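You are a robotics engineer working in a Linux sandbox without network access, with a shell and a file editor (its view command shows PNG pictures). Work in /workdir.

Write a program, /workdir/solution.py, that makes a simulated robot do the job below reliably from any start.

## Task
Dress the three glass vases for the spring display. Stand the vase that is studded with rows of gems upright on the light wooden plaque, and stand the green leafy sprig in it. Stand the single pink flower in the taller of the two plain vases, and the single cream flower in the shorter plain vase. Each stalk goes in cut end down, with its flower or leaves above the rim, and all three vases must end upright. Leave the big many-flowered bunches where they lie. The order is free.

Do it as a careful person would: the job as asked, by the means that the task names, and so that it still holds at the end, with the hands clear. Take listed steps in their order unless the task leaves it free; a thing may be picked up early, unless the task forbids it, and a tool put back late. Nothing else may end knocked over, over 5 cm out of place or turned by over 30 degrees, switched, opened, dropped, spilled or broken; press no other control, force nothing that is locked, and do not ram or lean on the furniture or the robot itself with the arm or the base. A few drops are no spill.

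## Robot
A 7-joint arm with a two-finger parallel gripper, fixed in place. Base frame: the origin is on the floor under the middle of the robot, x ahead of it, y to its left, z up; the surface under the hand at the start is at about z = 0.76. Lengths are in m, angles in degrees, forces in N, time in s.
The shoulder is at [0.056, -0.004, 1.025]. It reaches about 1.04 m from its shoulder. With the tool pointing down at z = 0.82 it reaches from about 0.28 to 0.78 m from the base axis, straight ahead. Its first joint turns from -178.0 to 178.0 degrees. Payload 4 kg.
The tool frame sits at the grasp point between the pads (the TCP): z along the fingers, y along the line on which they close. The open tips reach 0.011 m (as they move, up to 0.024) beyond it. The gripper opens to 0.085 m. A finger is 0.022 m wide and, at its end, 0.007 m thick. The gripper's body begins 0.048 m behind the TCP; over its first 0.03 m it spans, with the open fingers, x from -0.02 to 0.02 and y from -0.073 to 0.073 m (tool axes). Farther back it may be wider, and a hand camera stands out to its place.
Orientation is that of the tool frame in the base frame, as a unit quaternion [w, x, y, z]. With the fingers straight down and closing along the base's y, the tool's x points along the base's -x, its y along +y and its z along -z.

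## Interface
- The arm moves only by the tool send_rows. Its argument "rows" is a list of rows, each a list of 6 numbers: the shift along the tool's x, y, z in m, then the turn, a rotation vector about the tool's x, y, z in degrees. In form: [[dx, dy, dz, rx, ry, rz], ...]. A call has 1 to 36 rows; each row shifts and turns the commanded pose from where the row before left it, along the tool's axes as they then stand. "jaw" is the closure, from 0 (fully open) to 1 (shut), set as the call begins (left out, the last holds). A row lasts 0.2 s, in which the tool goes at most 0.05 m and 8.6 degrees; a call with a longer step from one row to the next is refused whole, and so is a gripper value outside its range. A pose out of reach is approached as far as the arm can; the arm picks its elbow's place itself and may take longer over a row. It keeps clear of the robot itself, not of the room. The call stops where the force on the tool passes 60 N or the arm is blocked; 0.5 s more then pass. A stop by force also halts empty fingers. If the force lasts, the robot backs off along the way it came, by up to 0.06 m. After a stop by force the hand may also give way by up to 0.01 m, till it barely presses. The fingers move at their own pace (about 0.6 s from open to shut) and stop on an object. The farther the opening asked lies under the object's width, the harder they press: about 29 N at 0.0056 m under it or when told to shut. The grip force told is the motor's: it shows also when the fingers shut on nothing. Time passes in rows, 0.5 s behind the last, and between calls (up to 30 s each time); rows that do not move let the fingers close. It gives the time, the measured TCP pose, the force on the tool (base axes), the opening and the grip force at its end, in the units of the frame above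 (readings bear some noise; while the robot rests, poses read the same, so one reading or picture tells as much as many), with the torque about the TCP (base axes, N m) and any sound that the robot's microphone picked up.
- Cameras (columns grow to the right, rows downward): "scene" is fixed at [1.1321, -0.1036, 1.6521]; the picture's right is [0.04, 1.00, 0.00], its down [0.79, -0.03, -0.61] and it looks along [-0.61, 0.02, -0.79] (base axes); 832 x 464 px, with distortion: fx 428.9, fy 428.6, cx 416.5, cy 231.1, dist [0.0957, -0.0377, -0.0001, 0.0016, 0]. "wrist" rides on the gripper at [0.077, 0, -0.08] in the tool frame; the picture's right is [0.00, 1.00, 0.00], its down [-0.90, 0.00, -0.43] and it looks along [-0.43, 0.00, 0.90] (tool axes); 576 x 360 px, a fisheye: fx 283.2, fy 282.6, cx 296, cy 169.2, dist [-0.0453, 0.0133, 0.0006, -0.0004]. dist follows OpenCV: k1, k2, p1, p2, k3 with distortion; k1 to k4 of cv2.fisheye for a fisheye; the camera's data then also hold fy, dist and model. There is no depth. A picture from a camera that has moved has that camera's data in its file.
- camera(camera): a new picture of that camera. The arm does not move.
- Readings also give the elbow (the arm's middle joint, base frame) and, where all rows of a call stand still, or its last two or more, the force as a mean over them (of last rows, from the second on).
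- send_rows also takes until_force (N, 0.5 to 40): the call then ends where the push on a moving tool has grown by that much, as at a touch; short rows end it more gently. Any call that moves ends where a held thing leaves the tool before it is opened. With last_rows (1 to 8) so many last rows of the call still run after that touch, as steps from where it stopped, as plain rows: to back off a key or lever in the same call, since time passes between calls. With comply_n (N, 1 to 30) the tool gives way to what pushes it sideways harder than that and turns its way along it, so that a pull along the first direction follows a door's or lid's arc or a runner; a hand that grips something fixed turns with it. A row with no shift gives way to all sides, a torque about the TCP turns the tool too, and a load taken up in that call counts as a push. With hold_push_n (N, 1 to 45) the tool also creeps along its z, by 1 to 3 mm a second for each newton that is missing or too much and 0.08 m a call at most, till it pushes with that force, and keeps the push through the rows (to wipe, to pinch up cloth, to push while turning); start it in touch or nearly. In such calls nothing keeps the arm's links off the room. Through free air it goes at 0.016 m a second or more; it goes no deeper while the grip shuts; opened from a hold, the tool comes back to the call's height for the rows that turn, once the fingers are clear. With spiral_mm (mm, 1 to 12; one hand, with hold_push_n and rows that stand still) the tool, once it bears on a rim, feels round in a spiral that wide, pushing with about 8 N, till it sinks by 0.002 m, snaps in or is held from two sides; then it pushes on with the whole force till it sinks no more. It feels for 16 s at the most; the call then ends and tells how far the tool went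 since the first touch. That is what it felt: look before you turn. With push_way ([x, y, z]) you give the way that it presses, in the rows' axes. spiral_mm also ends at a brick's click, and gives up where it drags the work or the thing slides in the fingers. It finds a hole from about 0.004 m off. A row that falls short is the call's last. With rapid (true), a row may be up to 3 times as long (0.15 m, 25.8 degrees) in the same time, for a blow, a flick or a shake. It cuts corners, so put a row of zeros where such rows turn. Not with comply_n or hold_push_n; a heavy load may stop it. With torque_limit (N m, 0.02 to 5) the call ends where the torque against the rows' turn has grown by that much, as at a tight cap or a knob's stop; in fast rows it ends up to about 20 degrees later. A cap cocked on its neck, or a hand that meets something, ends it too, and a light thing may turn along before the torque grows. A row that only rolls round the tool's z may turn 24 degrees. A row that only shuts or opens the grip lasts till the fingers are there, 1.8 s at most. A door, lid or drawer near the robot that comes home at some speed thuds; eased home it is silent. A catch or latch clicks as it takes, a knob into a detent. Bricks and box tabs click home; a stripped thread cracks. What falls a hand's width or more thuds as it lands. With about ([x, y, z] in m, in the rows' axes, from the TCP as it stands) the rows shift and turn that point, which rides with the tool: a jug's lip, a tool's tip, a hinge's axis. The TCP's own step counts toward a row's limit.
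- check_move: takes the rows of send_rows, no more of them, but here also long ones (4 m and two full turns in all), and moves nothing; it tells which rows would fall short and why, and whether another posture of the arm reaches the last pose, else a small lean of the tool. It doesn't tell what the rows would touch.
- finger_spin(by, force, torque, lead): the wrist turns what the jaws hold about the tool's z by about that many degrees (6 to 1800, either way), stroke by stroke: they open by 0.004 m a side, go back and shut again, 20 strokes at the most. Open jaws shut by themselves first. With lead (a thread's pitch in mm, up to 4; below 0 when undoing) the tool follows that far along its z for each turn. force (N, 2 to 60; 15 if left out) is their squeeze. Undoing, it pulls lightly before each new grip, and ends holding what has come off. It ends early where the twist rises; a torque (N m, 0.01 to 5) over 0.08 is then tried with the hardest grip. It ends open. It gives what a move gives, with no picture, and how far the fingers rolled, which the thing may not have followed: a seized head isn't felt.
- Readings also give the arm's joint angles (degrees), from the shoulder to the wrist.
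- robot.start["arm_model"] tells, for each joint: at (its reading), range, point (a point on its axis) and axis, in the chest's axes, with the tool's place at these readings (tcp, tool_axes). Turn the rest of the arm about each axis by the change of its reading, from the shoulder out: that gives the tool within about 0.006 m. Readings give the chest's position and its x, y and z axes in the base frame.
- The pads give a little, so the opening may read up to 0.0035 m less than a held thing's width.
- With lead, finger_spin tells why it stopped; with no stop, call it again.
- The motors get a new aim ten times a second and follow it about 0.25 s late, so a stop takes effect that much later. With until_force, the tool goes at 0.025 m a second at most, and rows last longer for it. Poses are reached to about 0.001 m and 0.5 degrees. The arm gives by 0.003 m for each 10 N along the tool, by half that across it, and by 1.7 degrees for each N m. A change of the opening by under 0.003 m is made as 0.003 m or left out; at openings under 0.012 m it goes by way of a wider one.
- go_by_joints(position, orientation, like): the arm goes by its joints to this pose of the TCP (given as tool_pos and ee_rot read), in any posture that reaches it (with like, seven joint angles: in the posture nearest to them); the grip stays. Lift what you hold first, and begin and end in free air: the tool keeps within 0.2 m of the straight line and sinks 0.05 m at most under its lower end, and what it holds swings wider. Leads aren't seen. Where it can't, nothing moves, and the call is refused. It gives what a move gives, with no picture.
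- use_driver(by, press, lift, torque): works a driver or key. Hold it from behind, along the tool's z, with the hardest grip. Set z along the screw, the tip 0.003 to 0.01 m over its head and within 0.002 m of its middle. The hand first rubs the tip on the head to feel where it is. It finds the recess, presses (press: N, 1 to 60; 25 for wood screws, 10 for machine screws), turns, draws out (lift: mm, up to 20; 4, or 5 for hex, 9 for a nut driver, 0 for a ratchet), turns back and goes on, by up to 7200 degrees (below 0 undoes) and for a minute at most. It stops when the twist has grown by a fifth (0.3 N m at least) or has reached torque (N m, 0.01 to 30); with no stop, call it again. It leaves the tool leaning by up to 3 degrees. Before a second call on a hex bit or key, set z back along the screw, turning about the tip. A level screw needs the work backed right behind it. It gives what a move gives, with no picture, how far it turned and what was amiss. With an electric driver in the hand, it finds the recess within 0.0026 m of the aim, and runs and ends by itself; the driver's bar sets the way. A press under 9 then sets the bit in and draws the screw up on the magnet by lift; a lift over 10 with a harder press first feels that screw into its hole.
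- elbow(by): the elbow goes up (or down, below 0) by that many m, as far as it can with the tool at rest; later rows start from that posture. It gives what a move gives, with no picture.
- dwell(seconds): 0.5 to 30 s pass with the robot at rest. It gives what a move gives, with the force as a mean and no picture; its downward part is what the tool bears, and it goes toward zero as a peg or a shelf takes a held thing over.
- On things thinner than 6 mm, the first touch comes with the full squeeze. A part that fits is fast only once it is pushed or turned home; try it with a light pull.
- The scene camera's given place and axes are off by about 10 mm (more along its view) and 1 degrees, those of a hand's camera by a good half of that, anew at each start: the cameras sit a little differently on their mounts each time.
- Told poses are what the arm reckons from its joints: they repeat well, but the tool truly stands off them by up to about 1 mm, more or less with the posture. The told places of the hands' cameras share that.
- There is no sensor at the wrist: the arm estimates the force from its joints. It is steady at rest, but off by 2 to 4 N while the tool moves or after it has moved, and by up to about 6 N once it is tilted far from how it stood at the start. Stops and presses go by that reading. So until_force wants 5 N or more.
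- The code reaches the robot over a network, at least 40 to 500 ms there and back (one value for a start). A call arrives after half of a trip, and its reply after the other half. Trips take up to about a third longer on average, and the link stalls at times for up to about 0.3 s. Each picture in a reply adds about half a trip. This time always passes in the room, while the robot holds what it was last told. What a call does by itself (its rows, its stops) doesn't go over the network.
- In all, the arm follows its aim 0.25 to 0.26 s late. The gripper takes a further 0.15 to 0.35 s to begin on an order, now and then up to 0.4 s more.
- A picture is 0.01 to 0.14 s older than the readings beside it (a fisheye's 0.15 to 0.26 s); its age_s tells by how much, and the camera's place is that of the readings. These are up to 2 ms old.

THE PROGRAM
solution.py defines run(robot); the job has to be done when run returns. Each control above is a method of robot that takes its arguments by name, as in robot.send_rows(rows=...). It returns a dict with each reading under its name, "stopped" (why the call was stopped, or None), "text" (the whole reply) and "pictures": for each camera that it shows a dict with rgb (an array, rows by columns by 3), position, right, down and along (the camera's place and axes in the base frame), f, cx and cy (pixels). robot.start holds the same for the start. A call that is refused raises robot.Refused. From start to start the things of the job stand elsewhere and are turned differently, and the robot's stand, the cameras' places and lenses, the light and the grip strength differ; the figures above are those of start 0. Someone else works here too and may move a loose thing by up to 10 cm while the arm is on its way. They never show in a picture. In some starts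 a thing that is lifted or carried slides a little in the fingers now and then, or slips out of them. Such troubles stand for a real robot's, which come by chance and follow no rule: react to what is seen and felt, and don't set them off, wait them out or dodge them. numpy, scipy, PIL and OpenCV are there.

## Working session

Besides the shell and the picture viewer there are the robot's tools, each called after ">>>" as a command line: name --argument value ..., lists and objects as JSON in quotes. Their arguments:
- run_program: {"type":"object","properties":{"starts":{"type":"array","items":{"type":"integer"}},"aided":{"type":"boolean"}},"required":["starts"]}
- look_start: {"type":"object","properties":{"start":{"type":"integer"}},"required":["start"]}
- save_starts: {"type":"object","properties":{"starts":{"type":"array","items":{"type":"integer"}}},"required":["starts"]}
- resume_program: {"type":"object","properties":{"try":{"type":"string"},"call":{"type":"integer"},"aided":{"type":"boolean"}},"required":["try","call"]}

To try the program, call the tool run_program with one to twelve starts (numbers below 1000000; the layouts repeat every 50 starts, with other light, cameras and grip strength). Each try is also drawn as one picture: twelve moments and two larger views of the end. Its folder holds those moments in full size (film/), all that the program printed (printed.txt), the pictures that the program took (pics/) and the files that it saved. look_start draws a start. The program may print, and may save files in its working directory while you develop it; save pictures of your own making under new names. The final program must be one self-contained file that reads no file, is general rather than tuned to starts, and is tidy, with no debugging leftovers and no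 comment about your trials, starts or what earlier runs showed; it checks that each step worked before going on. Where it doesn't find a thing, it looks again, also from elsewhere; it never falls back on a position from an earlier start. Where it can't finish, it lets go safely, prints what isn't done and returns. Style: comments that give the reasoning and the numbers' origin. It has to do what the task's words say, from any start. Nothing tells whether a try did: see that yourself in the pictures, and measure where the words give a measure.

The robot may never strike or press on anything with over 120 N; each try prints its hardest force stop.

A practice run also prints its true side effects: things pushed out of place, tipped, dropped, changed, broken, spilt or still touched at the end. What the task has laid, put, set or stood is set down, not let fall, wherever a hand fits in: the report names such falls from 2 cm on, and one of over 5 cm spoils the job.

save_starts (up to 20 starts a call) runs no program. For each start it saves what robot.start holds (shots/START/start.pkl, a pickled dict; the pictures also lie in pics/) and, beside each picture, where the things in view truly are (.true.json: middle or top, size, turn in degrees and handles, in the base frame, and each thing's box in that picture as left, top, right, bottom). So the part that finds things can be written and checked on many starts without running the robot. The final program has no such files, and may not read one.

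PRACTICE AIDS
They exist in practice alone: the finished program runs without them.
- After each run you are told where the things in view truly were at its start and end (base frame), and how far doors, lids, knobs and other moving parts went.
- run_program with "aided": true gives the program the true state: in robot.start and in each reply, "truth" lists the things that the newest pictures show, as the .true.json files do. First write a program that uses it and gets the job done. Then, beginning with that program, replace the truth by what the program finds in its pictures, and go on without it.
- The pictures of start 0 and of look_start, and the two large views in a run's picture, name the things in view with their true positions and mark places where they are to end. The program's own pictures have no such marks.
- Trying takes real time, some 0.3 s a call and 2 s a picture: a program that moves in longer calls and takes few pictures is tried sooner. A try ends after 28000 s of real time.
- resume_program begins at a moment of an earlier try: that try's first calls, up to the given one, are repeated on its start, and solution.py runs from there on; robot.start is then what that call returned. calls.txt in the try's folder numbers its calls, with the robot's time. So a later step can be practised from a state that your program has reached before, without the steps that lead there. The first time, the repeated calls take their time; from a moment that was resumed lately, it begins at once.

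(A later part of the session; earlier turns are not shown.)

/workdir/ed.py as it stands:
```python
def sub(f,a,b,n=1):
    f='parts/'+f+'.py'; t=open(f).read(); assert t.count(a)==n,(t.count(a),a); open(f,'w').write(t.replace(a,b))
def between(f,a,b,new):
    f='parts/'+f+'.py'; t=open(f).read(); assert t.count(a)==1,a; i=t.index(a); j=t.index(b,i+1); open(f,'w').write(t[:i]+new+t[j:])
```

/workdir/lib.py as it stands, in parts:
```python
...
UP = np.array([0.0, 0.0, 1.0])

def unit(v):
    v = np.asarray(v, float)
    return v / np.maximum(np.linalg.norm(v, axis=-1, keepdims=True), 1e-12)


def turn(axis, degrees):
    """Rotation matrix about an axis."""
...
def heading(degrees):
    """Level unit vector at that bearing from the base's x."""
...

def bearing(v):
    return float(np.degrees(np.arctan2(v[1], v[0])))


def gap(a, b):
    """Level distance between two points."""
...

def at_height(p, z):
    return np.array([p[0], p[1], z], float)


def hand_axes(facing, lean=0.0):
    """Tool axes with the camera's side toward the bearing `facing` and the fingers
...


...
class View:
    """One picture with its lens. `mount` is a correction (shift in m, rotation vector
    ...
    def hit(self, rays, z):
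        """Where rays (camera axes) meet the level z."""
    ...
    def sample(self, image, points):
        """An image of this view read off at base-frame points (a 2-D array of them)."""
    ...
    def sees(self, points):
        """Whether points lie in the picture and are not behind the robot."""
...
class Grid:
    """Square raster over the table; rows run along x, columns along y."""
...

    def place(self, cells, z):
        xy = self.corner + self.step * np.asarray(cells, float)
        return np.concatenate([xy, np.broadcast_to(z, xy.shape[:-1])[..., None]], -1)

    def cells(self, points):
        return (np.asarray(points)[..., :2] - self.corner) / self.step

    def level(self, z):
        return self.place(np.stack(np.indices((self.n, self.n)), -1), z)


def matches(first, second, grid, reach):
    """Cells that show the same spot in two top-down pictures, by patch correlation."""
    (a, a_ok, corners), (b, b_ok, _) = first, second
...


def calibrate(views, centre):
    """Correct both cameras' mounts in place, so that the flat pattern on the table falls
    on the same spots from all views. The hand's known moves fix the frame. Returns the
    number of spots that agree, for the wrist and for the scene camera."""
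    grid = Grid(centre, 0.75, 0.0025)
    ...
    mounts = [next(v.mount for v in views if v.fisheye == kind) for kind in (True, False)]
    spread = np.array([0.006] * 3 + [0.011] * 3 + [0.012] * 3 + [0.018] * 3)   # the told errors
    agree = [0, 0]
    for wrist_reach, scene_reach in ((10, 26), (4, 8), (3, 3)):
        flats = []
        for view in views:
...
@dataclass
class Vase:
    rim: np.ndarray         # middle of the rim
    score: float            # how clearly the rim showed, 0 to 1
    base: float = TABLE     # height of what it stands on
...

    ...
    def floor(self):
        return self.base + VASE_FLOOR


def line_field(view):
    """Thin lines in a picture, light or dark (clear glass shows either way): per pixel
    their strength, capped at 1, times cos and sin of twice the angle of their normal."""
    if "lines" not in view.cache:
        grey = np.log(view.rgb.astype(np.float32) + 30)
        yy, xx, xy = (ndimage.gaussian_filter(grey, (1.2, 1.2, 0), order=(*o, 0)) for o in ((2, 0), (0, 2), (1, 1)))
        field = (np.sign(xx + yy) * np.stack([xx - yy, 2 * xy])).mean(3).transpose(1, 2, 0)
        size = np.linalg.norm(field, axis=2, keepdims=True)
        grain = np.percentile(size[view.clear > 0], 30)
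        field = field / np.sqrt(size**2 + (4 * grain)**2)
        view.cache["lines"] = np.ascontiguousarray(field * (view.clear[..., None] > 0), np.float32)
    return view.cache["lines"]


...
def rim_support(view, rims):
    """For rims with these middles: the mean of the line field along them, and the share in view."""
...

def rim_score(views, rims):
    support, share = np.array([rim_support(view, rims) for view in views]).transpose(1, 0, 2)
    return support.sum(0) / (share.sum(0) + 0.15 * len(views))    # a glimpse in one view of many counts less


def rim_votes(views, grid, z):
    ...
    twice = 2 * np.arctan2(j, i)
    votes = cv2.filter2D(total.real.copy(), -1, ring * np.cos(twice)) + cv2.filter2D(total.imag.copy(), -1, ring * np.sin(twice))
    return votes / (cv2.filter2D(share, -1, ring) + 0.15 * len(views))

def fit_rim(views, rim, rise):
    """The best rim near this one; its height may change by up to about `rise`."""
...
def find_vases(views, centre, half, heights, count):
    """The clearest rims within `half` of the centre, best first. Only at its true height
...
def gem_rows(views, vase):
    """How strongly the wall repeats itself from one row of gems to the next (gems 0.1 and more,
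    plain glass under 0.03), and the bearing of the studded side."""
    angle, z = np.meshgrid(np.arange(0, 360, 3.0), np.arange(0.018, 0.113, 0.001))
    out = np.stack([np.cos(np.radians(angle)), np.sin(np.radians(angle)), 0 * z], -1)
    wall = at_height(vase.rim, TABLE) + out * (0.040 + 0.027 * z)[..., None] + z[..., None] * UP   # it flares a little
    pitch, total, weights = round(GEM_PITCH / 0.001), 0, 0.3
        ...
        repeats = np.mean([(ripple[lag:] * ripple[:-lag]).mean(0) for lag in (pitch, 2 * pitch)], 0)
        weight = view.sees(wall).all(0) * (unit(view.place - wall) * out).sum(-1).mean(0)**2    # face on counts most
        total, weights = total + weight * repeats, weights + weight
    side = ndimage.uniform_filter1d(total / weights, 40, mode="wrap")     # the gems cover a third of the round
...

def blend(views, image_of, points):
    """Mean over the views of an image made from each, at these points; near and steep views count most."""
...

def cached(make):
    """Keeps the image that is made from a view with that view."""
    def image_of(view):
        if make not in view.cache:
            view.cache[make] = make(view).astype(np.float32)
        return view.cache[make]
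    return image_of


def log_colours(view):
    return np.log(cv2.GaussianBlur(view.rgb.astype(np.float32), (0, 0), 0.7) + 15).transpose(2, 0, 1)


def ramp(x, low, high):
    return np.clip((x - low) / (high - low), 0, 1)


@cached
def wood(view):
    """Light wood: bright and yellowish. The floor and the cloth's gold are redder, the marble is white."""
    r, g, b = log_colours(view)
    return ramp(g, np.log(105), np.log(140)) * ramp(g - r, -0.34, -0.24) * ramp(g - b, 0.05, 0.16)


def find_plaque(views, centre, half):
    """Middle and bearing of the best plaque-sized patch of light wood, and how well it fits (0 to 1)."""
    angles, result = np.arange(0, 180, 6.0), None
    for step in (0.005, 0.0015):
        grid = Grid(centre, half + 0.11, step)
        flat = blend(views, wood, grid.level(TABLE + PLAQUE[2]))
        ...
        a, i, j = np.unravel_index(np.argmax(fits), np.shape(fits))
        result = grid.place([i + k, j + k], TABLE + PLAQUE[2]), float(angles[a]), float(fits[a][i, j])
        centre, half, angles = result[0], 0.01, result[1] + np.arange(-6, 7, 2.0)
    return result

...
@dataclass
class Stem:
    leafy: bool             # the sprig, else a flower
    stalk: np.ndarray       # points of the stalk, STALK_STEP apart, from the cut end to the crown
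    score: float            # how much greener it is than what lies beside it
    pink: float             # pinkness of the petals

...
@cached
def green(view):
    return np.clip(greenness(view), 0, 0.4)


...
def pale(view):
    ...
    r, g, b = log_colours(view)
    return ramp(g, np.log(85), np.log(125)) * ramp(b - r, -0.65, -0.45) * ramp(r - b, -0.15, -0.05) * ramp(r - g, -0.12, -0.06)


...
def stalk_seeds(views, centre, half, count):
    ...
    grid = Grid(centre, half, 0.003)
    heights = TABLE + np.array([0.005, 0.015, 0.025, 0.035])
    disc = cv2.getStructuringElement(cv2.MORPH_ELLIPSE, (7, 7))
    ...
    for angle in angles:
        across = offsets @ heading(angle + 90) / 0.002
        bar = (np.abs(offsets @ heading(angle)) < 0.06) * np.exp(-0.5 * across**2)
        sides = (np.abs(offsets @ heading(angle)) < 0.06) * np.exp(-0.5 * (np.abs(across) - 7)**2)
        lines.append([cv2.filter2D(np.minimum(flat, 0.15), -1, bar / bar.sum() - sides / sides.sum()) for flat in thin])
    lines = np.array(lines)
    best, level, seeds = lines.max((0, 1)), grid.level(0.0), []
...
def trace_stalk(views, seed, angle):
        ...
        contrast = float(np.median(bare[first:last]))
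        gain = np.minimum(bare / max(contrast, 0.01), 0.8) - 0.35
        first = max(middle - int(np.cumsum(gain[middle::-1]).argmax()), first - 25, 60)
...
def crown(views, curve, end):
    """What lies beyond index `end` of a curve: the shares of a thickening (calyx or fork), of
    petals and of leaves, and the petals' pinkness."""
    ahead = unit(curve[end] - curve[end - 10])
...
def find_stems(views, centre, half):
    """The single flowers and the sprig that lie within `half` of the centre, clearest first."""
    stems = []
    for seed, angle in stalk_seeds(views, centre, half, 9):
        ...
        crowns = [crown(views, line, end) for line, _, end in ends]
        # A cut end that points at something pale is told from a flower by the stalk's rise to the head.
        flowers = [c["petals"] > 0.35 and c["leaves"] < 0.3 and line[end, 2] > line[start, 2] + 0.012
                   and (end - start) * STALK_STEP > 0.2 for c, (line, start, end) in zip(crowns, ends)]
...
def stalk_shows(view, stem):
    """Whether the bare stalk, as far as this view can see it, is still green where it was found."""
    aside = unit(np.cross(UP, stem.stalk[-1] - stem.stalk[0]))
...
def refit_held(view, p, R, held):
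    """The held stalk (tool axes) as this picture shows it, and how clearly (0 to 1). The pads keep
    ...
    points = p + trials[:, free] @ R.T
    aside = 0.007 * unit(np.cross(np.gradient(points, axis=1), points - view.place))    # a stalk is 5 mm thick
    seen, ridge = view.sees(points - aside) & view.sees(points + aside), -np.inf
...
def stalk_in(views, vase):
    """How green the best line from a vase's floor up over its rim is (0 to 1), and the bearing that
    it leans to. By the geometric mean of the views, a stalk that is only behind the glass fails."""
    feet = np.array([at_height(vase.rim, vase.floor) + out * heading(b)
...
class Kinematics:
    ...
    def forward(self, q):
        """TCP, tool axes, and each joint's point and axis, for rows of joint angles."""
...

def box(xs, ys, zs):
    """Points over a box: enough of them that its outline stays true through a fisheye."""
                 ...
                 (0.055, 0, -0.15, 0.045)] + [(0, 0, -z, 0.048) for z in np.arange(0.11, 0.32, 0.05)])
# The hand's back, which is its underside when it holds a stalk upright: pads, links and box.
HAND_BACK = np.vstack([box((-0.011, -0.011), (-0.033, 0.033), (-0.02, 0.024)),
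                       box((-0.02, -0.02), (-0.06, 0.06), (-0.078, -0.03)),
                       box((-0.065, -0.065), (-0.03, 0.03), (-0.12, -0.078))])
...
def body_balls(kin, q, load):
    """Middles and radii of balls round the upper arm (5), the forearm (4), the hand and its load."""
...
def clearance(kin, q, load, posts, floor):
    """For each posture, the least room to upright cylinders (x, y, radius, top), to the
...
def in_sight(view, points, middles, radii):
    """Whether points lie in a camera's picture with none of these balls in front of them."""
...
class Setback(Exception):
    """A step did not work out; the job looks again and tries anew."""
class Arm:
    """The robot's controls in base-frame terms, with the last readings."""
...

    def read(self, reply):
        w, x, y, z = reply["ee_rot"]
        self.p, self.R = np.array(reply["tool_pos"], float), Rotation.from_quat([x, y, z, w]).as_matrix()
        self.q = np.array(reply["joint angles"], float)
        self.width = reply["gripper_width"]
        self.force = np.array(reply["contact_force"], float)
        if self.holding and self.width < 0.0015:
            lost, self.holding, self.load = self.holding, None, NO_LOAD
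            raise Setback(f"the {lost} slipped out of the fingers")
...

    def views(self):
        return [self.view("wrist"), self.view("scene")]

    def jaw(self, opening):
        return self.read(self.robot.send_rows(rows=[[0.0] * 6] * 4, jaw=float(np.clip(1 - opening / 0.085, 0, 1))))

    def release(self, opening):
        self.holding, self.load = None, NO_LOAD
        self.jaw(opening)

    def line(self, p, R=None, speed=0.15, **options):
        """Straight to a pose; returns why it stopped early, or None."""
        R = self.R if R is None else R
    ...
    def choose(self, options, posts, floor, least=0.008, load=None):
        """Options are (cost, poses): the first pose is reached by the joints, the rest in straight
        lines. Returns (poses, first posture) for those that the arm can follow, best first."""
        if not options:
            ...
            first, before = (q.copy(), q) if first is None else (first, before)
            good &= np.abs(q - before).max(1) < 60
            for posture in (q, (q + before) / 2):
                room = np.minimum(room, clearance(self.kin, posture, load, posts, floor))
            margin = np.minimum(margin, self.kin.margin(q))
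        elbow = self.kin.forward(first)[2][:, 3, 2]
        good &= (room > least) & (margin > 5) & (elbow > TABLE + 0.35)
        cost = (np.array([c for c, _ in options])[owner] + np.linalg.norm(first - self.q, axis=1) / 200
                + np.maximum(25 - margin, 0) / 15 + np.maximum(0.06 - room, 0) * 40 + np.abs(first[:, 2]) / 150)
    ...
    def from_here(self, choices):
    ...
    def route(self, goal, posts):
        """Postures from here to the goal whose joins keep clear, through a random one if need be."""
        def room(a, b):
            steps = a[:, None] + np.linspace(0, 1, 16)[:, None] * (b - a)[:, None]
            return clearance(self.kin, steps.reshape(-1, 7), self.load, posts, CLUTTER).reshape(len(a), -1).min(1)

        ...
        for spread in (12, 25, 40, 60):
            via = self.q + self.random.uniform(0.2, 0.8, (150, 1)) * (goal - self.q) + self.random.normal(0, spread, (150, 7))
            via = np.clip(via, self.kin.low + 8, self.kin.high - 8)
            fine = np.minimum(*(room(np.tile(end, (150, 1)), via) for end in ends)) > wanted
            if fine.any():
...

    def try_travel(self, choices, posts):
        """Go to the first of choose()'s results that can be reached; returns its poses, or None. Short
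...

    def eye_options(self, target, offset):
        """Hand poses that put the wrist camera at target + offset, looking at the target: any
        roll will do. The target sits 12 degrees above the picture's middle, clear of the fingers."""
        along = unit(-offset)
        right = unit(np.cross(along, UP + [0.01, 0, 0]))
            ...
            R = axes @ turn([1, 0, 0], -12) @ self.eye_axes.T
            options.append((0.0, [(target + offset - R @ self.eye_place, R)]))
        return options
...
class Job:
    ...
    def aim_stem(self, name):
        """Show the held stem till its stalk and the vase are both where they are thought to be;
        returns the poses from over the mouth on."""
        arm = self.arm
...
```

```bash
cd /workdir && cp -r parts parts_old && cat > parts/00_head.py <<'E'
"""Dress three glass vases: the gem vase goes on the plaque with the sprig in it, the pink flower
in the taller plain vase, and the cream flower in the shorter one.

There is no depth camera, so everything is located by laying many pictures over one another on
known levels above the table. The job goes in four steps:

1. Survey the table with the wrist camera, correct both cameras' mounts, and find the things.
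2. Pinch the gem vase by its wall and set it on the plaque.
3. For each stem: grip it under the crown, turn it upright, measure how it hangs in the fingers,
   lower it to the vase's floor and let it lean on the rim.
4. Look at every vase again, and repeat what does not hold.

Things may be moved or may slip at any time, so each is looked at just before it is touched, and
a step that goes wrong raises Setback and begins again from new pictures.
Lengths are in m, angles in degrees, forces in N; places are in the base frame unless noted.
"""

import itertools
from dataclasses import dataclass

import cv2
import numpy as np
from scipy import ndimage
from scipy.optimize import least_squares
from scipy.spatial.transform import Rotation

TABLE = 0.76                    # height of the table top, from the robot's data
CLUTTER = TABLE + 0.12          # about the top of the odds and ends within reach (tripod, bunches)
STALK_STEP = 0.002              # spacing of points along a stalk: about a pixel of the scene camera

# The things' own sizes, as measured on them.
RIM_RADIUS = 0.0405             # to the middle of the glass: all three vases are 0.084 across
VASE_FLOOR = 0.016              # thickness of a vase's bottom
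GEM_PITCH = 0.021               # from one row of gems to the next
PLAQUE = (0.16, 0.10, 0.014)    # length, width, thickness
FLOWER_STALK = 0.277            # from the cut end to the calyx
SPRIG_STALK = 0.21              # from the cut end to the fork
HEAD_OUT = 0.077                # how far from a vase's axis the head of a leaning stem hangs


def note(*words, **extra): pass
E
python3 - <<'E'
from ed import *
G='10_geom'
sub(G,'''def unit(v):
''','''def unit(v):
    """Vectors scaled to length 1."""
''')
sub(G,'''def bearing(v):
''','''def bearing(v):
    """The inverse of heading()."""
''')
sub(G,'''def at_height(p, z):
''','''def at_height(p, z):
    """The point at height z over or under p."""
''')
sub(G,'''def hand_axes(''','''def ramp(x, low, high):
    """A soft threshold: 0 up to `low`, 1 from `high` on."""
    return np.clip((x - low) / (high - low), 0, 1)


def hand_axes(''')
P='32_plaque'
between(P,'def blend(','@cached\ndef wood','')
C='20_cam'
sub(C,'''def matches(''','''def cached(make):
    """Keeps the image that is made from a view with that view."""
    def image_of(view):
        if make not in view.cache:
            view.cache[make] = make(view).astype(np.float32)
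        return view.cache[make]
    return image_of


def log_colours(view):
    """Red, green and blue as logarithms, so that their differences don't depend on the light's
    strength. The blur and the offset keep the grain of dark parts down."""
    return np.log(cv2.GaussianBlur(view.rgb.astype(np.float32), (0, 0), 0.7) + 15).transpose(2, 0, 1)


def blend(views, image_of, points):
    """Mean over the views of an image made from each, at these points. What truly lies there shows
    sharply and all else is smeared. A view counts by its pixels per metre, about 400 for a usual one."""
    total, weights = 0, 0
    for view in views:
        ray = view.place - points
        weight = view.sees(points) * view.lens["f"] * np.maximum(ray[..., 2], 0) / (ray**2).sum(-1)
        total, weights = total + weight * view.sample(image_of(view), points), weights + weight
    return (total / (weights + 20)).astype(np.float32)


def matches(''')
sub(C,'''    def cells(self, points):
        return (np.asarray(points)[..., :2] - self.corner) / self.step

''','')
sub(C,'''    def place(self, cells, z):
''','''    def place(self, cells, z):
        """The points of these cells at height z."""
''')
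sub(C,'''    def level(self, z):
''','''    def level(self, z):
        """The points of all cells at height z."""
''')
sub(C,'''    """Cells that show the same spot in two top-down pictures, by patch correlation."""''',
'''    """Pairs of cells, up to `reach` apart, that show the same spot in two top-down pictures.
    Patches are correlated, and a parabola through the peak gives the fraction of a cell."""''')
sub(C,'''    number of spots that agree, for the wrist and for the scene camera."""''','''    number of spots that agree within 2 mm, for the wrist and for the scene camera."""''')
sub(C,"* 3)   # the told errors","* 3)   # the mounts' stated errors")
sub(C,'''    for wrist_reach, scene_reach in ((10, 26), (4, 8), (3, 3)):
''','''    for wrist_reach, scene_reach in ((10, 26), (4, 8), (3, 3)):     # at first, what those errors come to on the table
''')
V='30_vases'
sub(V,'''def line_field(view):
''','''@cached
def line_field(view):
''')
between(V,'    if "lines" not in view.cache:','RING =','''    grey = np.log(view.rgb.astype(np.float32) + 30)
    yy, xx, xy = (ndimage.gaussian_filter(grey, (1.2, 1.2, 0), order=(*o, 0)) for o in ((2, 0), (0, 2), (1, 1)))
    field = (np.sign(xx + yy) * np.stack([xx - yy, 2 * xy])).mean(3).transpose(1, 2, 0)
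    size = np.linalg.norm(field, axis=2, keepdims=True)
    grain = np.percentile(size[view.clear > 0], 30)     # at least that much of a picture is plain
    return np.ascontiguousarray(field / np.sqrt(size**2 + (4 * grain)**2) * (view.clear[..., None] > 0))


''')
sub(V,'''def rim_score(views, rims):
''','''def rim_score(views, rims):
    """How clearly these rims show in all views together: about 0.5 for glass, under 0.25 for chance."""
''')
sub(V,'''class Vase:
''','''class Vase:
    """A vase as it was last seen."""
''')
sub(V,'''    """How strongly the wall repeats itself from one row of gems to the next (gems 0.1 and more,
    plain glass under 0.03), and the bearing of the studded side."""
    angle, z = np.meshgrid(np.arange(0, 360, 3.0), np.arange(0.018, 0.113, 0.001))''','''    """How strongly the wall repeats itself from one row of gems to the next (about 0.2 with gems,
    about 0 for plain glass), and the bearing of the studded side."""
    angle, z = np.meshgrid(np.arange(0, 360, 3.0), np.arange(0.018, 0.113, 0.001))      # the studded band''')
sub(V,"   # it flares a little","  # it flares")
sub(V,'''        weight = view.sees(wall).all(0) * (unit(view.place - wall) * out).sum(-1).mean(0)**2    # face on counts most
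''','''        weight = view.sees(wall).all(0) * (unit(view.place - wall) * out).sum(-1).mean(0)**2    # face on is best
''')
sub(V,'''    votes = cv2.filter2D(total.real.copy(), -1, ring * np.cos(twice)) + cv2.filter2D(total.imag.copy(), -1, ring * np.sin(twice))
''','''    votes = (cv2.filter2D(total.real.copy(), -1, ring * np.cos(twice))
             + cv2.filter2D(total.imag.copy(), -1, ring * np.sin(twice)))
''')
sub(P,'''    """Middle and bearing of the best plaque-sized patch of light wood, and how well it fits (0 to 1)."""
    angles, result = np.arange(0, 180, 6.0), None
    for step in (0.005, 0.0015):
        grid = Grid(centre, half + 0.11, step)''','''    """Middle of the best plaque-sized patch of light wood within `half` of the centre, and its share
    of wood less that of its surroundings: about 0.8, or 0.5 with a vase in front. Coarse, then fine."""
    angles, fit = np.arange(0, 180, 6.0), 0.0
    for step in (0.005, 0.0015):
        grid = Grid(centre, half + 0.11, step)      # 0.11: half its diagonal, and the surroundings''')
between(P,'        result = grid.place(','    return result','''        centre, fit = grid.place([i + k, j + k], TABLE + PLAQUE[2]), float(fits[a][i, j])
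        half, angles = 0.01, angles[a] + np.arange(-6, 7, 2.0)
''')
sub(P,"    return result","    return centre, fit")
S='34_stems'
sub(S,'''class Stem:
''','''class Stem:
    """A stem that lies on the table."""
''')
sub(S,"    pink: float             # pinkness of the petals","    pink: float             # pinkness of the petals: about 0.15 for pink, -0.1 for cream")
sub(S,'''def green(view):
''','''def green(view):
    """Greenness, about 0.2 on a stalk, with all that is not green at 0."""
''')
sub(S,'''    return ramp(g, np.log(85), np.log(125)) * ramp(b - r, -0.65, -0.45) * ramp(r - b, -0.15, -0.05) * ramp(r - g, -0.12, -0.06)
''','''    return (ramp(g, np.log(85), np.log(125)) * ramp(b - r, -0.65, -0.45)        # not dark, not gold,
            * ramp(r - b, -0.15, -0.05) * ramp(r - g, -0.12, -0.06))            # not blue, not green
''')
sub(S,"np.array([0.005, 0.015, 0.025, 0.035])","np.array([0.005, 0.015, 0.025, 0.035])    # a head props its stalk up")
sub(S,'''        across = offsets @ heading(angle + 90) / 0.002
        bar = (np.abs(offsets @ heading(angle)) < 0.06) * np.exp(-0.5 * across**2)
        sides = (np.abs(offsets @ heading(angle)) < 0.06) * np.exp(-0.5 * (np.abs(across) - 7)**2)
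        lines.append([cv2.filter2D(np.minimum(flat, 0.15), -1, bar / bar.sum() - sides / sides.sum()) for flat in thin])
''','''        across, piece = offsets @ heading(angle + 90) / 0.002, np.abs(offsets @ heading(angle)) < 0.06
        bar, sides = piece * np.exp(-0.5 * across**2), piece * np.exp(-0.5 * (np.abs(across) - 7)**2)
        kernel = bar / bar.sum() - sides / sides.sum()      # bare on both sides, unlike a stalk in a bunch
        lines.append([cv2.filter2D(np.minimum(flat, 0.15), -1, kernel) for flat in thin])
''')
sub(S,'''        gain = np.minimum(''','''        # It ends where it falls under a third of its contrast for good, and grows by 0.05 m a round.
        gain = np.minimum(''')
sub(S,'''    petals and of leaves, and the petals' pinkness."""''','''    petals and of leaves, and the pinkness of the petals' base, where the colour is deepest."""''')
sub(S,'''    """The single flowers and the sprig that lie within `half` of the centre, clearest first."""''',
'''    """The single flowers and the sprig that lie within `half` of the centre, clearest first.
    Each has a long bare stalk with a crown at one end; the bunches have no bare one."""''')
sub(S,'''        # A cut end that points at something pale is told from a flower by the stalk's rise to the head.
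''','''        # A cut end that points at something pale is told from a head by the stalk's rise to the head.
''')
sub(S,'''    """Whether the bare stalk, as far as this view can see it, is still green where it was found."""''',
'''    """Whether the bare stalk, as far as this view can see it, is still within 5 mm of where it was found."""''')
sub(S,'''    aside = 0.007 * unit(np.cross(np.gradient(points, axis=1), points - view.place))    # a stalk is 5 mm thick''',
'''    aside = 0.007 * unit(np.cross(np.gradient(points, axis=1), points - view.place))    # it is 5 mm thick''')
sub(S,'''    """How green the best line from a vase's floor up over its rim is (0 to 1), and the bearing that
    it leans to. By the geometric mean of the views, a stalk that is only behind the glass fails."""''',
'''    """How green the best line from a vase's floor up over its rim is (about 0.7 with a stalk in it,
    0.15 without), and the bearing that it leans to. By the geometric mean of the views, a stalk
    that is only behind the glass fails."""''')
sub('45_body','def box(','# ---------------------------------------------------------------- the robot\'s own bulk\n\ndef box(')
sub('45_body',"# The hand's back, which","# Points on the hand's back, which")
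A='50_arm'
sub(A,'''    def read(self, reply):
''','''    def read(self, reply):
        """Take over a reply's readings; returns why its move was stopped, or None."""
''')
sub(A,'''        self.force = np.array(reply["contact_force"], float)
        if self.holding and self.width < 0.0015:
''','''        if self.holding and self.width < 0.0015:        # the thinnest stalk reads 0.0023
''')
sub(A,'''    def views(self):
''','''    def views(self):
        """New pictures of both cameras."""
''')
sub(A,'''    def jaw(self, opening):
        return self.read(self.robot.send_rows(rows=[[0.0] * 6] * 4, jaw=float(np.clip(1 - opening / 0.085, 0, 1))))
''','''    def jaw(self, opening):
        """Set the opening; four still rows cover the fingers' delay and travel. Returns what stopped them."""
        closure = float(np.clip(1 - opening / 0.085, 0, 1))
        return self.read(self.robot.send_rows(rows=[[0.0] * 6] * 4, jaw=closure))
''')
sub(A,'''    def release(self, opening):
''','''    def release(self, opening):
        """Let go on purpose."""
''')
sub(A,'''        """Straight to a pose; returns why it stopped early, or None."""''','''        """Straight to a pose, in calls of up to 36 rows of 0.2 s and 5 degrees; returns why it
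        stopped early, or None."""''')
sub(A,'''        lines. Returns (poses, first posture) for those that the arm can follow, best first."""''',
'''        lines. Returns (poses, first posture) for those that the arm can follow with `least` room to
        the posts and the floor, best first. Each is tried from the present posture and six others."""''')
sub(A,"            good &= np.abs(q - before).max(1) < 60\n","            good &= np.abs(q - before).max(1) < 60      # a greater change is a flip of the wrist\n")
sub(A,'''        elbow = self.kin.forward(first)[2][:, 3, 2]
        good &= (room > least) & (margin > 5) & (elbow > TABLE + 0.35)
        cost = (''','''        elbow_up = self.kin.forward(first)[2][:, 3, 2] > TABLE + 0.35       # over the standing flowers
        good &= (room > least) & (margin > 5) & (elbow_up | (np.abs(first - self.q).max(1) < 1))
        # Best are a short way there, joints far from their ends, room to spare, and an upright elbow.
        cost = (''')
sub(A,'''        """Postures from here to the goal whose joins keep clear, through a random one if need be."""''',
'''        """Postures from here to the goal whose joins keep clear, through a random one if need be.
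        They keep 0.05 m of room, or as much as the two ends have."""''')
sub(A,'''            return clearance(self.kin, steps.reshape(-1, 7), self.load, posts, CLUTTER).reshape(len(a), -1).min(1)''',
'''            return clearance(self.kin, steps.reshape(-1, 7), self.load, posts, CLUTTER).reshape(-1, 16).min(1)''')
sub(A,'''            via = self.q + self.random.uniform(0.2, 0.8, (150, 1)) * (goal - self.q) + self.random.normal(0, spread, (150, 7))
            via = np.clip(via, self.kin.low + 8, self.kin.high - 8)
''','''            via = self.q + self.random.uniform(0.2, 0.8, (150, 1)) * (goal - self.q)
            via = np.clip(via + self.random.normal(0, spread, (150, 7)), self.kin.low + 8, self.kin.high - 8)
''')
between(A,'    def try_travel(','    def eye_options(','''    def hop(self, q):
        """Go by the joints to a posture near by."""
        p, R = (part[0] for part in self.kin.forward(q)[:2])
        x, y, z, w = map(float, Rotation.from_matrix(R).as_quat())
        stopped = self.read(self.robot.go_by_joints(position=p.tolist(), orientation=[w, x, y, z], like=q.tolist()))
        if stopped:
            raise Setback(f"the arm was stopped on its way ({stopped})")

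    def try_travel(self, choices, posts):
        """Go to the first of choose()'s results that can be reached; returns its poses, or None.
        Hops of 40 degrees at most (more for the two rolls) keep the arm on the path that was checked."""
        for poses, goal in choices[:8]:
            try:
                for target in self.route(goal, posts) or []:
                    hops = int(np.abs((target - self.q) * [1, 1, 1, 1, 0.7, 1, 0.5]).max() / 40) + 1
                    for q in np.linspace(self.q, target, hops + 1)[1:]:
                        self.hop(q)
            except self.robot.Refused:
                note("refused")
                continue
            if np.linalg.norm(self.p - poses[0][0]) < 0.01:
                return poses
        return None

    def travel(self, choices, posts):
        """try_travel() that has to arrive."""
        poses = self.try_travel(choices, posts)
        if poses is None:
            raise Setback("there is no clear way there")
        return poses

''')
between(A,'    def eye_options(','        along = unit(-offset)','''    def eye_options(self, target, offset, wide):
        """Hand poses that put the wrist camera at target + offset, looking at the target, which sits
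        12 degrees above the picture's middle, clear of the fingers. Any roll will do, but a wide
        target fits best with the picture's long side level."""
''')
sub(A,"options.append((0.0, [(target","options.append((wide * abs(np.sin(np.radians(roll))), [(target")
E
cat > parts/60_job.py <<'E'
# ---------------------------------------------------------------- the job

HOME_OF = {"pink flower": "tall vase", "cream flower": "short vase", "sprig": "gem vase"}


def off_table(p, R):
    """The hand's place, drawn back till the shut fingers' tips (0.024 beyond the TCP) clear the table by 1 mm."""
    lowest = min((p + R @ [x, y, 0.024])[2] for x in (-0.011, 0.011) for y in (-0.015, 0.015))
    return p - R[:, 2] * max(TABLE + 0.001 - lowest, 0) / -R[2, 2]


def way_down(p, R):
    """Poses by which the hand comes to one at the table: hovering, near, and there.
    Pointing down, it reaches 0.78 at the table but only 0.72 where it hovers."""
    hover = p + 0.13 * UP - max(np.hypot(*p[:2]) - 0.72, 0) * 0.5 * heading(bearing(p))
    return [(hover, R), (p - 0.045 * R[:, 2], R), (p, R)]


def stop_short(vase, p, R):
    """How far above this pose the hand has to stay for its underside to clear the rim by 6 mm."""
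    back = p + HAND_BACK @ R.T - vase.rim
    return (0.006 - back[np.hypot(back[:, 0], back[:, 1]) < RIM_RADIUS + 0.0075, 2]).max(initial=0.0)


class Job:
    """What is known of the things, and the steps that are done with them."""

    def __init__(self, robot):
        self.arm = Arm(robot)
        self.scene = View(robot.start["pictures"]["scene"], self.arm.mounts["scene"])
        # The scene camera is aimed at the work, so its axis tells on which side that lies;
        # 0.55 is the middle of the arm's reach.
        self.centre = 0.55 * heading(bearing(self.scene.hit(np.array([[0.0, 0.0, 1.0]]), TABLE)[0]))
        self.vases, self.stems = {}, {}
        self.beds = {}              # the stems as they lay at first
        self.plaque = None          # middle of its top
        self.gem_side = 0.0         # bearing of the gem vase's studded side
        self.pink_level = 0.0       # halfway between the two flowers' colours
        self.surveys = 0
        self.blocked = []           # places where the fingers met something beside a stalk
        self.held = None            # points of the stalk in the hand, tool axes
        self.dead_ends = []         # hand poses from which that stalk could not be put in its vase
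        self.way_out = []           # poses that draw it out of the vase again

    # -- looking

    def posts(self, but=None):
        """The vases, and the heads that lean out of them, as upright cylinders to keep clear of."""
        posts = []
        for name, vase in self.vases.items():
            if name != but:
                posts.append((*vase.rim[:2], 0.045, vase.rim[2] + 0.004))
            if vase.leaning is not None:        # a head is 0.12 across; a whole stem stands 0.335 high
                posts.append((*(vase.rim + HEAD_OUT * heading(vase.leaning))[:2], 0.06, vase.floor + 0.335))
        return posts

    def rise(self, z=TABLE + 0.32):
        """Straight up into free air. The wrist (0.31 behind the TCP) reaches 0.71 from the
        shoulder, so far out the hand has to come in as it rises."""
        arm = self.arm
        if arm.p[2] < z - 0.01:
            wrist = arm.p - 0.31 * arm.R[:, 2] - arm.kin.points[1]
            far = np.hypot(*wrist[:2]) - np.sqrt(max(0.71**2 - (wrist[2] + z - arm.p[2])**2, 0.01))
            arm.line(at_height(arm.p, z) - max(far, 0) * heading(bearing(wrist)))

    def look_round(self, target, bearings, out, up, wide=False):
        """Wrist pictures of the target from about these bearings, `out` away and `up` above it.
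        Where the arm can't get there, the view from the opposite side does nearly as well."""
        arm, views = self.arm, []
        floor = CLUTTER + 0.03 if self.vases else TABLE + 0.27      # over the vases while they are not known
        for side in bearings:
            for swings in ((0, -15, 15), (180, 165, 195), (-35, 35, 145, 215)):
                options = [option for swing in swings for far in (1, 1.3)
                           for option in arm.eye_options(target, far * (out * heading(side + swing) + up * UP), wide)]
                if arm.try_travel(arm.choose(options, self.posts(), floor, 0.03), self.posts()):
                    views.append(arm.view("wrist"))
                    break
        return views

    def look_at_vase(self, rim, sides):
        """Pictures of a vase from these bearings, counted from the robot's side of it. Looking
        down at 50 degrees, they show both the wall and the rim."""
        return self.look_round(at_height(rim, TABLE + 0.1), [bearing(-rim) + side for side in sides], 0.24, 0.29)

    def survey(self):
        """Pictures of the whole work from a near and a far arc, other ones each time. The hand is turned
        differently at each stop, which lets calibrate() tell the camera's shift from its tilt."""
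        arm, shift = self.arm, (0, -12, 12)[self.surveys % 3]
        self.surveys += 1
        self.rise(TABLE + 0.42)
        views = [arm.view("scene")]
        for swing, radius, height, lean, twist in (
                (-50, 0.50, 0.42, 30, -20), (-25, 0.47, 0.45, 25, 30), (0, 0.50, 0.42, 35, -30),
                (25, 0.47, 0.45, 25, 30), (50, 0.50, 0.42, 30, -20),
                (40, 0.72, 0.46, 35, 15), (20, 0.76, 0.46, 40, -20), (0, 0.78, 0.48, 35, 20),
                (-20, 0.76, 0.46, 40, -20), (-42, 0.72, 0.44, 30, 15)):
            way = min(bearing(self.centre) + swing + shift, 85)       # farther left is the mast
            pose = (at_height(radius * heading(way), TABLE + height), hand_axes(way + twist, lean))
            if arm.try_travel(arm.choose([(0.0, [pose])], self.posts(), CLUTTER), self.posts()):
                views.append(arm.view("wrist"))
        if len(views) < 4:
            raise Setback("the arm could not get to look at the table")
        return views + [arm.view("scene")]

    def stems_in(self, views, centre, half):
        """The stems there that the arm can reach."""
        return [stem for stem in find_stems(views, centre, half) if np.hypot(*stem.stalk[-1, :2]) < 0.97]

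    def find_things(self):
        """Calibrate the cameras, and find the plaque, the three stems and the three vases."""
        views = self.survey()
        if min(calibrate(views, self.centre)) < 30:     # the table's pattern yields some hundreds
            raise Setback("the cameras' pictures do not agree")
        self.plaque, fit = find_plaque(views, self.centre, 0.45)
        stems = self.stems_in(views, self.centre, 0.65)
        note("found", 0, np.round(self.plaque, 3), round(fit, 2), [(s.leafy, round(s.length, 3), round(s.score, 2), round(s.pink, 2)) for s in stems], views=views)
        sprigs = [stem for stem in stems if stem.leafy]
        flowers = sorted([stem for stem in stems if not stem.leafy][:2], key=lambda stem: stem.pink)
        if fit < 0.35 or not sprigs or len(flowers) < 2 or flowers[1].pink - flowers[0].pink < 0.08:
            raise Setback("the plaque or a stem was not found")
        # The colour cast changes, so the pinker of the two is the pink one.
        self.stems = {"sprig": sprigs[0], "cream flower": flowers[0], "pink flower": flowers[1]}
        self.beds = dict(self.stems)
        self.pink_level = (flowers[0].pink + flowers[1].pink) / 2
        self.name_vases(views)

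    def name_vases(self, views):
        """Find the three vases (0.18 to 0.23 high), look at each from the side, and tell them apart."""
        found = []
        for guess in find_vases(views, self.centre, 0.55, TABLE + np.arange(0.17, 0.245, 0.008), 6):
            close = self.look_at_vase(guess.rim, (-60, 0, 60)) if np.hypot(*guess.rim[:2]) < 1.1 else []
            if len(close) > 1:
                vase = fit_rim(close, guess.rim, 0.008)
                note("vase", np.round(vase.rim, 4), round(guess.score, 2), round(vase.score, 2), len(close), np.round(gem_rows(close, vase), 3).tolist(), views=close, rim=vase.rim)
                if vase.score > 0.31:
                    found.append((vase, *gem_rows(close, vase)))
            if len(found) == 3:
                break
        else:
            raise Setback("not all three vases were found")
        (gem, gems, self.gem_side), *plain = sorted(found, key=lambda entry: -entry[1])
        short, tall = sorted((entry[0] for entry in plain), key=lambda vase: vase.rim[2])
        if gems < max(0.05, 2 * plain[0][1]) or tall.rim[2] - short.rim[2] < 0.015:     # they differ by 0.035
            raise Setback("the vases could not be told apart")
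        self.vases = {"gem vase": gem, "short vase": short, "tall vase": tall}

    def spot_vase(self, name, views):
        """The vase where these pictures show it within 0.13 m of its last place (it may be moved by
        0.1), or None. At the last place a fainter rim will do, since a flower may hide part of it."""
        vase = self.vases[name]
        others = [other.rim for other in self.vases.values() if other is not vase]
        seen = []
        for base in (TABLE, TABLE + PLAQUE[2]) if name == "gem vase" else (TABLE,):
            for found in find_vases(views, vase.rim, 0.13, [vase.rim[2] - vase.base + base], 3):
                # Half the plaque's width and half the foot's come to 0.088: well within that, it is on top.
                fits = name != "gem vase" or (base > TABLE) == (gap(found.rim, self.plaque) < 0.078)
                clear = found.score > (0.24 if gap(found.rim, vase.rim) < 0.012 else 0.38)
                if fits and clear and all(gap(found.rim, other) > 0.05 for other in others):
                    seen.append(Vase(found.rim, found.score, base, vase.leaning))
        note("spot", name, [(np.round(v.rim - vase.rim, 3).tolist(), round(v.score, 2)) for v in sorted(seen, key=lambda v: -v.score)[:2]], views=views, rim=vase.rim)
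        return max(seen, key=lambda found: found.score, default=None)

    def check_vase(self, name):
        """Look at a vase from two sides: take its place anew, and see whether a stem stands in it.
        If it doesn't show, or is not filled as expected, three other sides decide."""
        old = self.vases[name]
        for sides, decides in (((-55, 55), False), ((-90, 0, 90), True)):
            close, scene = self.look_at_vase(old.rim, sides), self.arm.view("scene")
            if name == "gem vase":
                self.spot_plaque(close + [scene])
            vase = self.spot_vase(name, close + [scene]) if len(close) > 1 else None
            if vase:
                score, leaning = stalk_in(close, vase)
                vase.leaning, vase.picture = leaning if score > 0.36 else None, scene
                vase.alarms = old.alarms if gap(vase.rim, old.rim) < 0.006 else 0
                if decides or vase.filled == old.filled:
                    self.vases[name] = vase
                    return vase
        raise Setback(f"the {name} is not to be seen upright")

    def spot_plaque(self, views):
        """Take the plaque's place anew, if these pictures show enough of it."""
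        plaque, fit = find_plaque(views, self.plaque, 0.15)
        note("plaque", np.round(plaque, 3), round(fit, 2))
        if fit > 0.35:
            self.plaque = plaque

    def kind_of(self, stem):
        return "sprig" if stem.leafy else "pink flower" if stem.pink > self.pink_level else "cream flower"

    def refind_stem(self, kind):
        """Look at a stem from both sides and take its place anew; if it is gone, search the table."""
        for searched in (False, False, True):
            middle, way = self.stems[kind].at(0.17)
            views = self.look_round(middle, [bearing(way) + side for side in (100, 260)], 0.11, 0.32, wide=True)
            found = [s for s in self.stems_in(views + [self.arm.view("scene")], middle, 0.2) if self.kind_of(s) == kind]
            note("located", kind, [(np.round(s.stalk[[0, -1]], 3).tolist(), round(s.length, 3), round(s.score, 2), round(s.pink, 2)) for s in found], views=views)
            if found:
                self.stems[kind] = stem = min(found, key=lambda s: gap(s.at(0.17)[0], middle) > 0.02)
                if gap(stem.at(0.17)[0], middle) < 0.04:        # else it lay too far aside to be measured well
                    return stem
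            elif not searched:
                found = [s for s in self.stems_in(self.survey(), self.centre, 0.65) if self.kind_of(s) == kind]
                note("searched", kind, [(np.round(s.stalk[[0, -1]], 3).tolist(), s.length, round(s.score, 2), round(s.pink, 2)) for s in found])
                if not found:
                    break
                self.stems[kind] = found[0]
        raise Setback(f"the {kind} was not found")

    # -- the gem vase

    def on_plaque(self):
        """The foot (0.076 across) is wholly on the plaque (0.1 wide) within 0.012 of its middle."""
        vase = self.vases["gem vase"]
        return vase.base > TABLE and gap(vase.rim, self.plaque) < 0.012

    def move_gem_vase(self):
        """Pinch the wall at the rim (the open fingers would only just go round the vase), on the side
        without gems; carry it low, and set it down."""
        arm, name = self.arm, "gem vase"
        vase = self.check_vase(name)
        if self.on_plaque():
            return
        carried = vase.rim[2] - vase.base + TABLE + PLAQUE[2] + 0.026       # room to slide in the fingers
        onto, options = at_height(self.plaque, carried), []
        for side in self.gem_side + np.arange(90, 271, 15):
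            wall = RIM_RADIUS * heading(side) - 0.008 * UP      # the whole pads are on the glass
            path = [p + wall for p in (vase.rim + 0.12 * UP, vase.rim, onto, onto + 0.1 * UP)]
            options += [(0.0, [(p, hand_axes(facing)) for p in path]) for facing in (side + 90, side - 90)]
        arm.jaw(0.036)      # 0.015 of play on each side of the wall
        poses = arm.travel(arm.choose(options, self.posts(name), TABLE + 0.1), self.posts())
        R, wall = poses[1][1], poses[1][0] - vase.rim
        for height, speed in ((0.045, 0.15), (0.0, 0.03)):
            seen = self.spot_vase(name, arm.views())
            if not seen or gap(seen.rim, vase.rim) > 0.009:
                raise Setback("the gem vase is no longer where it was")
            arm.glide(vase.rim + wall + height * UP, R, speed, until_force=10)
        arm.jaw(0.012)      # in two steps, so that the pads draw it to their middle gently
        if arm.jaw(0.0) or not 0.002 < arm.width < 0.012:       # the wall reads 0.005
            raise Setback("the fingers did not get the vase's wall")
        arm.holding = name
        try:
            arm.glide(at_height(arm.p, carried + wall[2]), R, 0.04)
            for _ in range(3):      # the plaque may be moved meanwhile
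                arm.glide(at_height(self.plaque + wall, arm.p[2]), R, 0.08)
                self.spot_plaque(arm.views())
                if gap(self.plaque + wall, arm.p) < 0.006:
                    break
            self.set_vase_down()
        finally:
            vase.rim = at_height(arm.p - wall, vase.rim[2])
        self.check_vase(name)
        if not self.on_plaque():
            raise Setback("the gem vase does not stand on the middle of the plaque")

    def set_vase_down(self):
        """Down till its weight (4.5 N) is borne and it presses a little; the table is 0.04 below at most."""
        arm = self.arm
        arm.line(arm.p - 0.05 * UP, speed=0.007, until_force=7)
        note("down", arm.p[2] - self.vases["gem vase"].rim[2])
        arm.release(0.03)
        arm.glide(arm.p + 0.12 * UP, speed=0.1)

    # -- picking a stem up

    def hold(self, held):
        """Record the stalk's place in the hand, and wrap it and its head or leaves in balls."""
        head = held[-1] + (0.06 if self.arm.holding == "sprig" else 0.03) * unit(held[-1] - held[-10])
        self.held = held
        self.arm.load = np.array([(*point, 0.008) for point in held[::15]] + [(*head, 0.06)])

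    def grips(self, stem, places, sides, leans):
        """Clear ways to grip a lying stem at these lengths from its cut end, with the hand's camera
        toward the head (side 0) or away from it (180). The first place and straight down are best."""
        options = []
        for place, side, lean, roll in itertools.product(places, sides, leans, range(-30, 31, 10)):
            grip, way = stem.at(place)
            if all(gap(grip, p) > 0.025 for p in self.blocked):
                R = turn(way, roll) @ hand_axes(bearing(way) + side, lean)
                cost = abs(lean) / 15 + abs(roll) / 10 + (places[0] - place) * 10
                options.append((cost, way_down(off_table(grip - 0.005 * R[:, 2], R), R)))
        return self.arm.choose(options, self.posts(), TABLE - 0.02)     # the balls are wider than the fingers

    def pick_stem(self, kind):
        """Grip a stem just under its crown, which lets it go all the way into a vase. Where it has
        fallen so that this can't be done, any grip will do to fetch it: show_stem() lays it down again."""
        arm = self.arm
        arm.jaw(0.085)
        stem = self.refind_stem(kind)
        # Leaning back, the hand would be low over a tall vase's rim; the sprig's vase is low enough.
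        top, leans = (stem.length - 0.02, range(-25, 26, 5)) if stem.leafy else (stem.length - 0.038, range(0, 26, 5))
        hover, near, there = arm.try_travel(self.grips(stem, [top], [0], leans), self.posts()) or arm.travel(
            self.grips(stem, np.arange(top, 0.04, -0.03), [0, 180], range(-30, 31, 15)), self.posts())
        still_there = stalk_shows(arm.view("wrist"), stem)
        if still_there:
            arm.glide(*near, jaw=0.55)      # 0.038 wide: room for error, yet clear of the leaves
        if not (still_there and stalk_shows(arm.view("wrist"), stem)):
            raise Setback(f"the {kind} is no longer where it was")
        if arm.line(*there, 0.03, until_force=12) or arm.jaw(0.0):
            self.blocked.append(there[0])
            raise Setback(f"the fingers met something beside the {kind}")
        grip, way = stem.at(STALK_STEP * np.abs((stem.stalk - arm.p) @ arm.R[:, 0]).argmin())
        note("gripped", arm.width, 0, np.round(arm.q), np.round((grip - arm.p) @ arm.R, 4), np.round(way @ arm.R, 2), views=arm.views())
        if not 0.002 < arm.width < 0.011:       # stalks read 0.003 to 0.006
            raise Setback("the fingers did not get the stalk")
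        # The pads centre the stalk and turn it into their plane.
        x, y, _ = way @ arm.R
        held = (stem.stalk - grip) @ arm.R @ turn(UP, np.degrees(np.arctan(y / x)))
        arm.holding, self.dead_ends, self.blocked = kind, [], []
        self.hold(held + (grip - arm.p) @ arm.R * [1, 0, 1])
        arm.glide(*near, 0.06)
        arm.glide(*hover, 0.1)
        self.carry_inward()

    def carry_inward(self):
        """Take the stem in from the table's edge, toward the plain vases, and no higher than it takes
        to clear the clutter: a stem that falls from high up bounces far."""
        arm = self.arm
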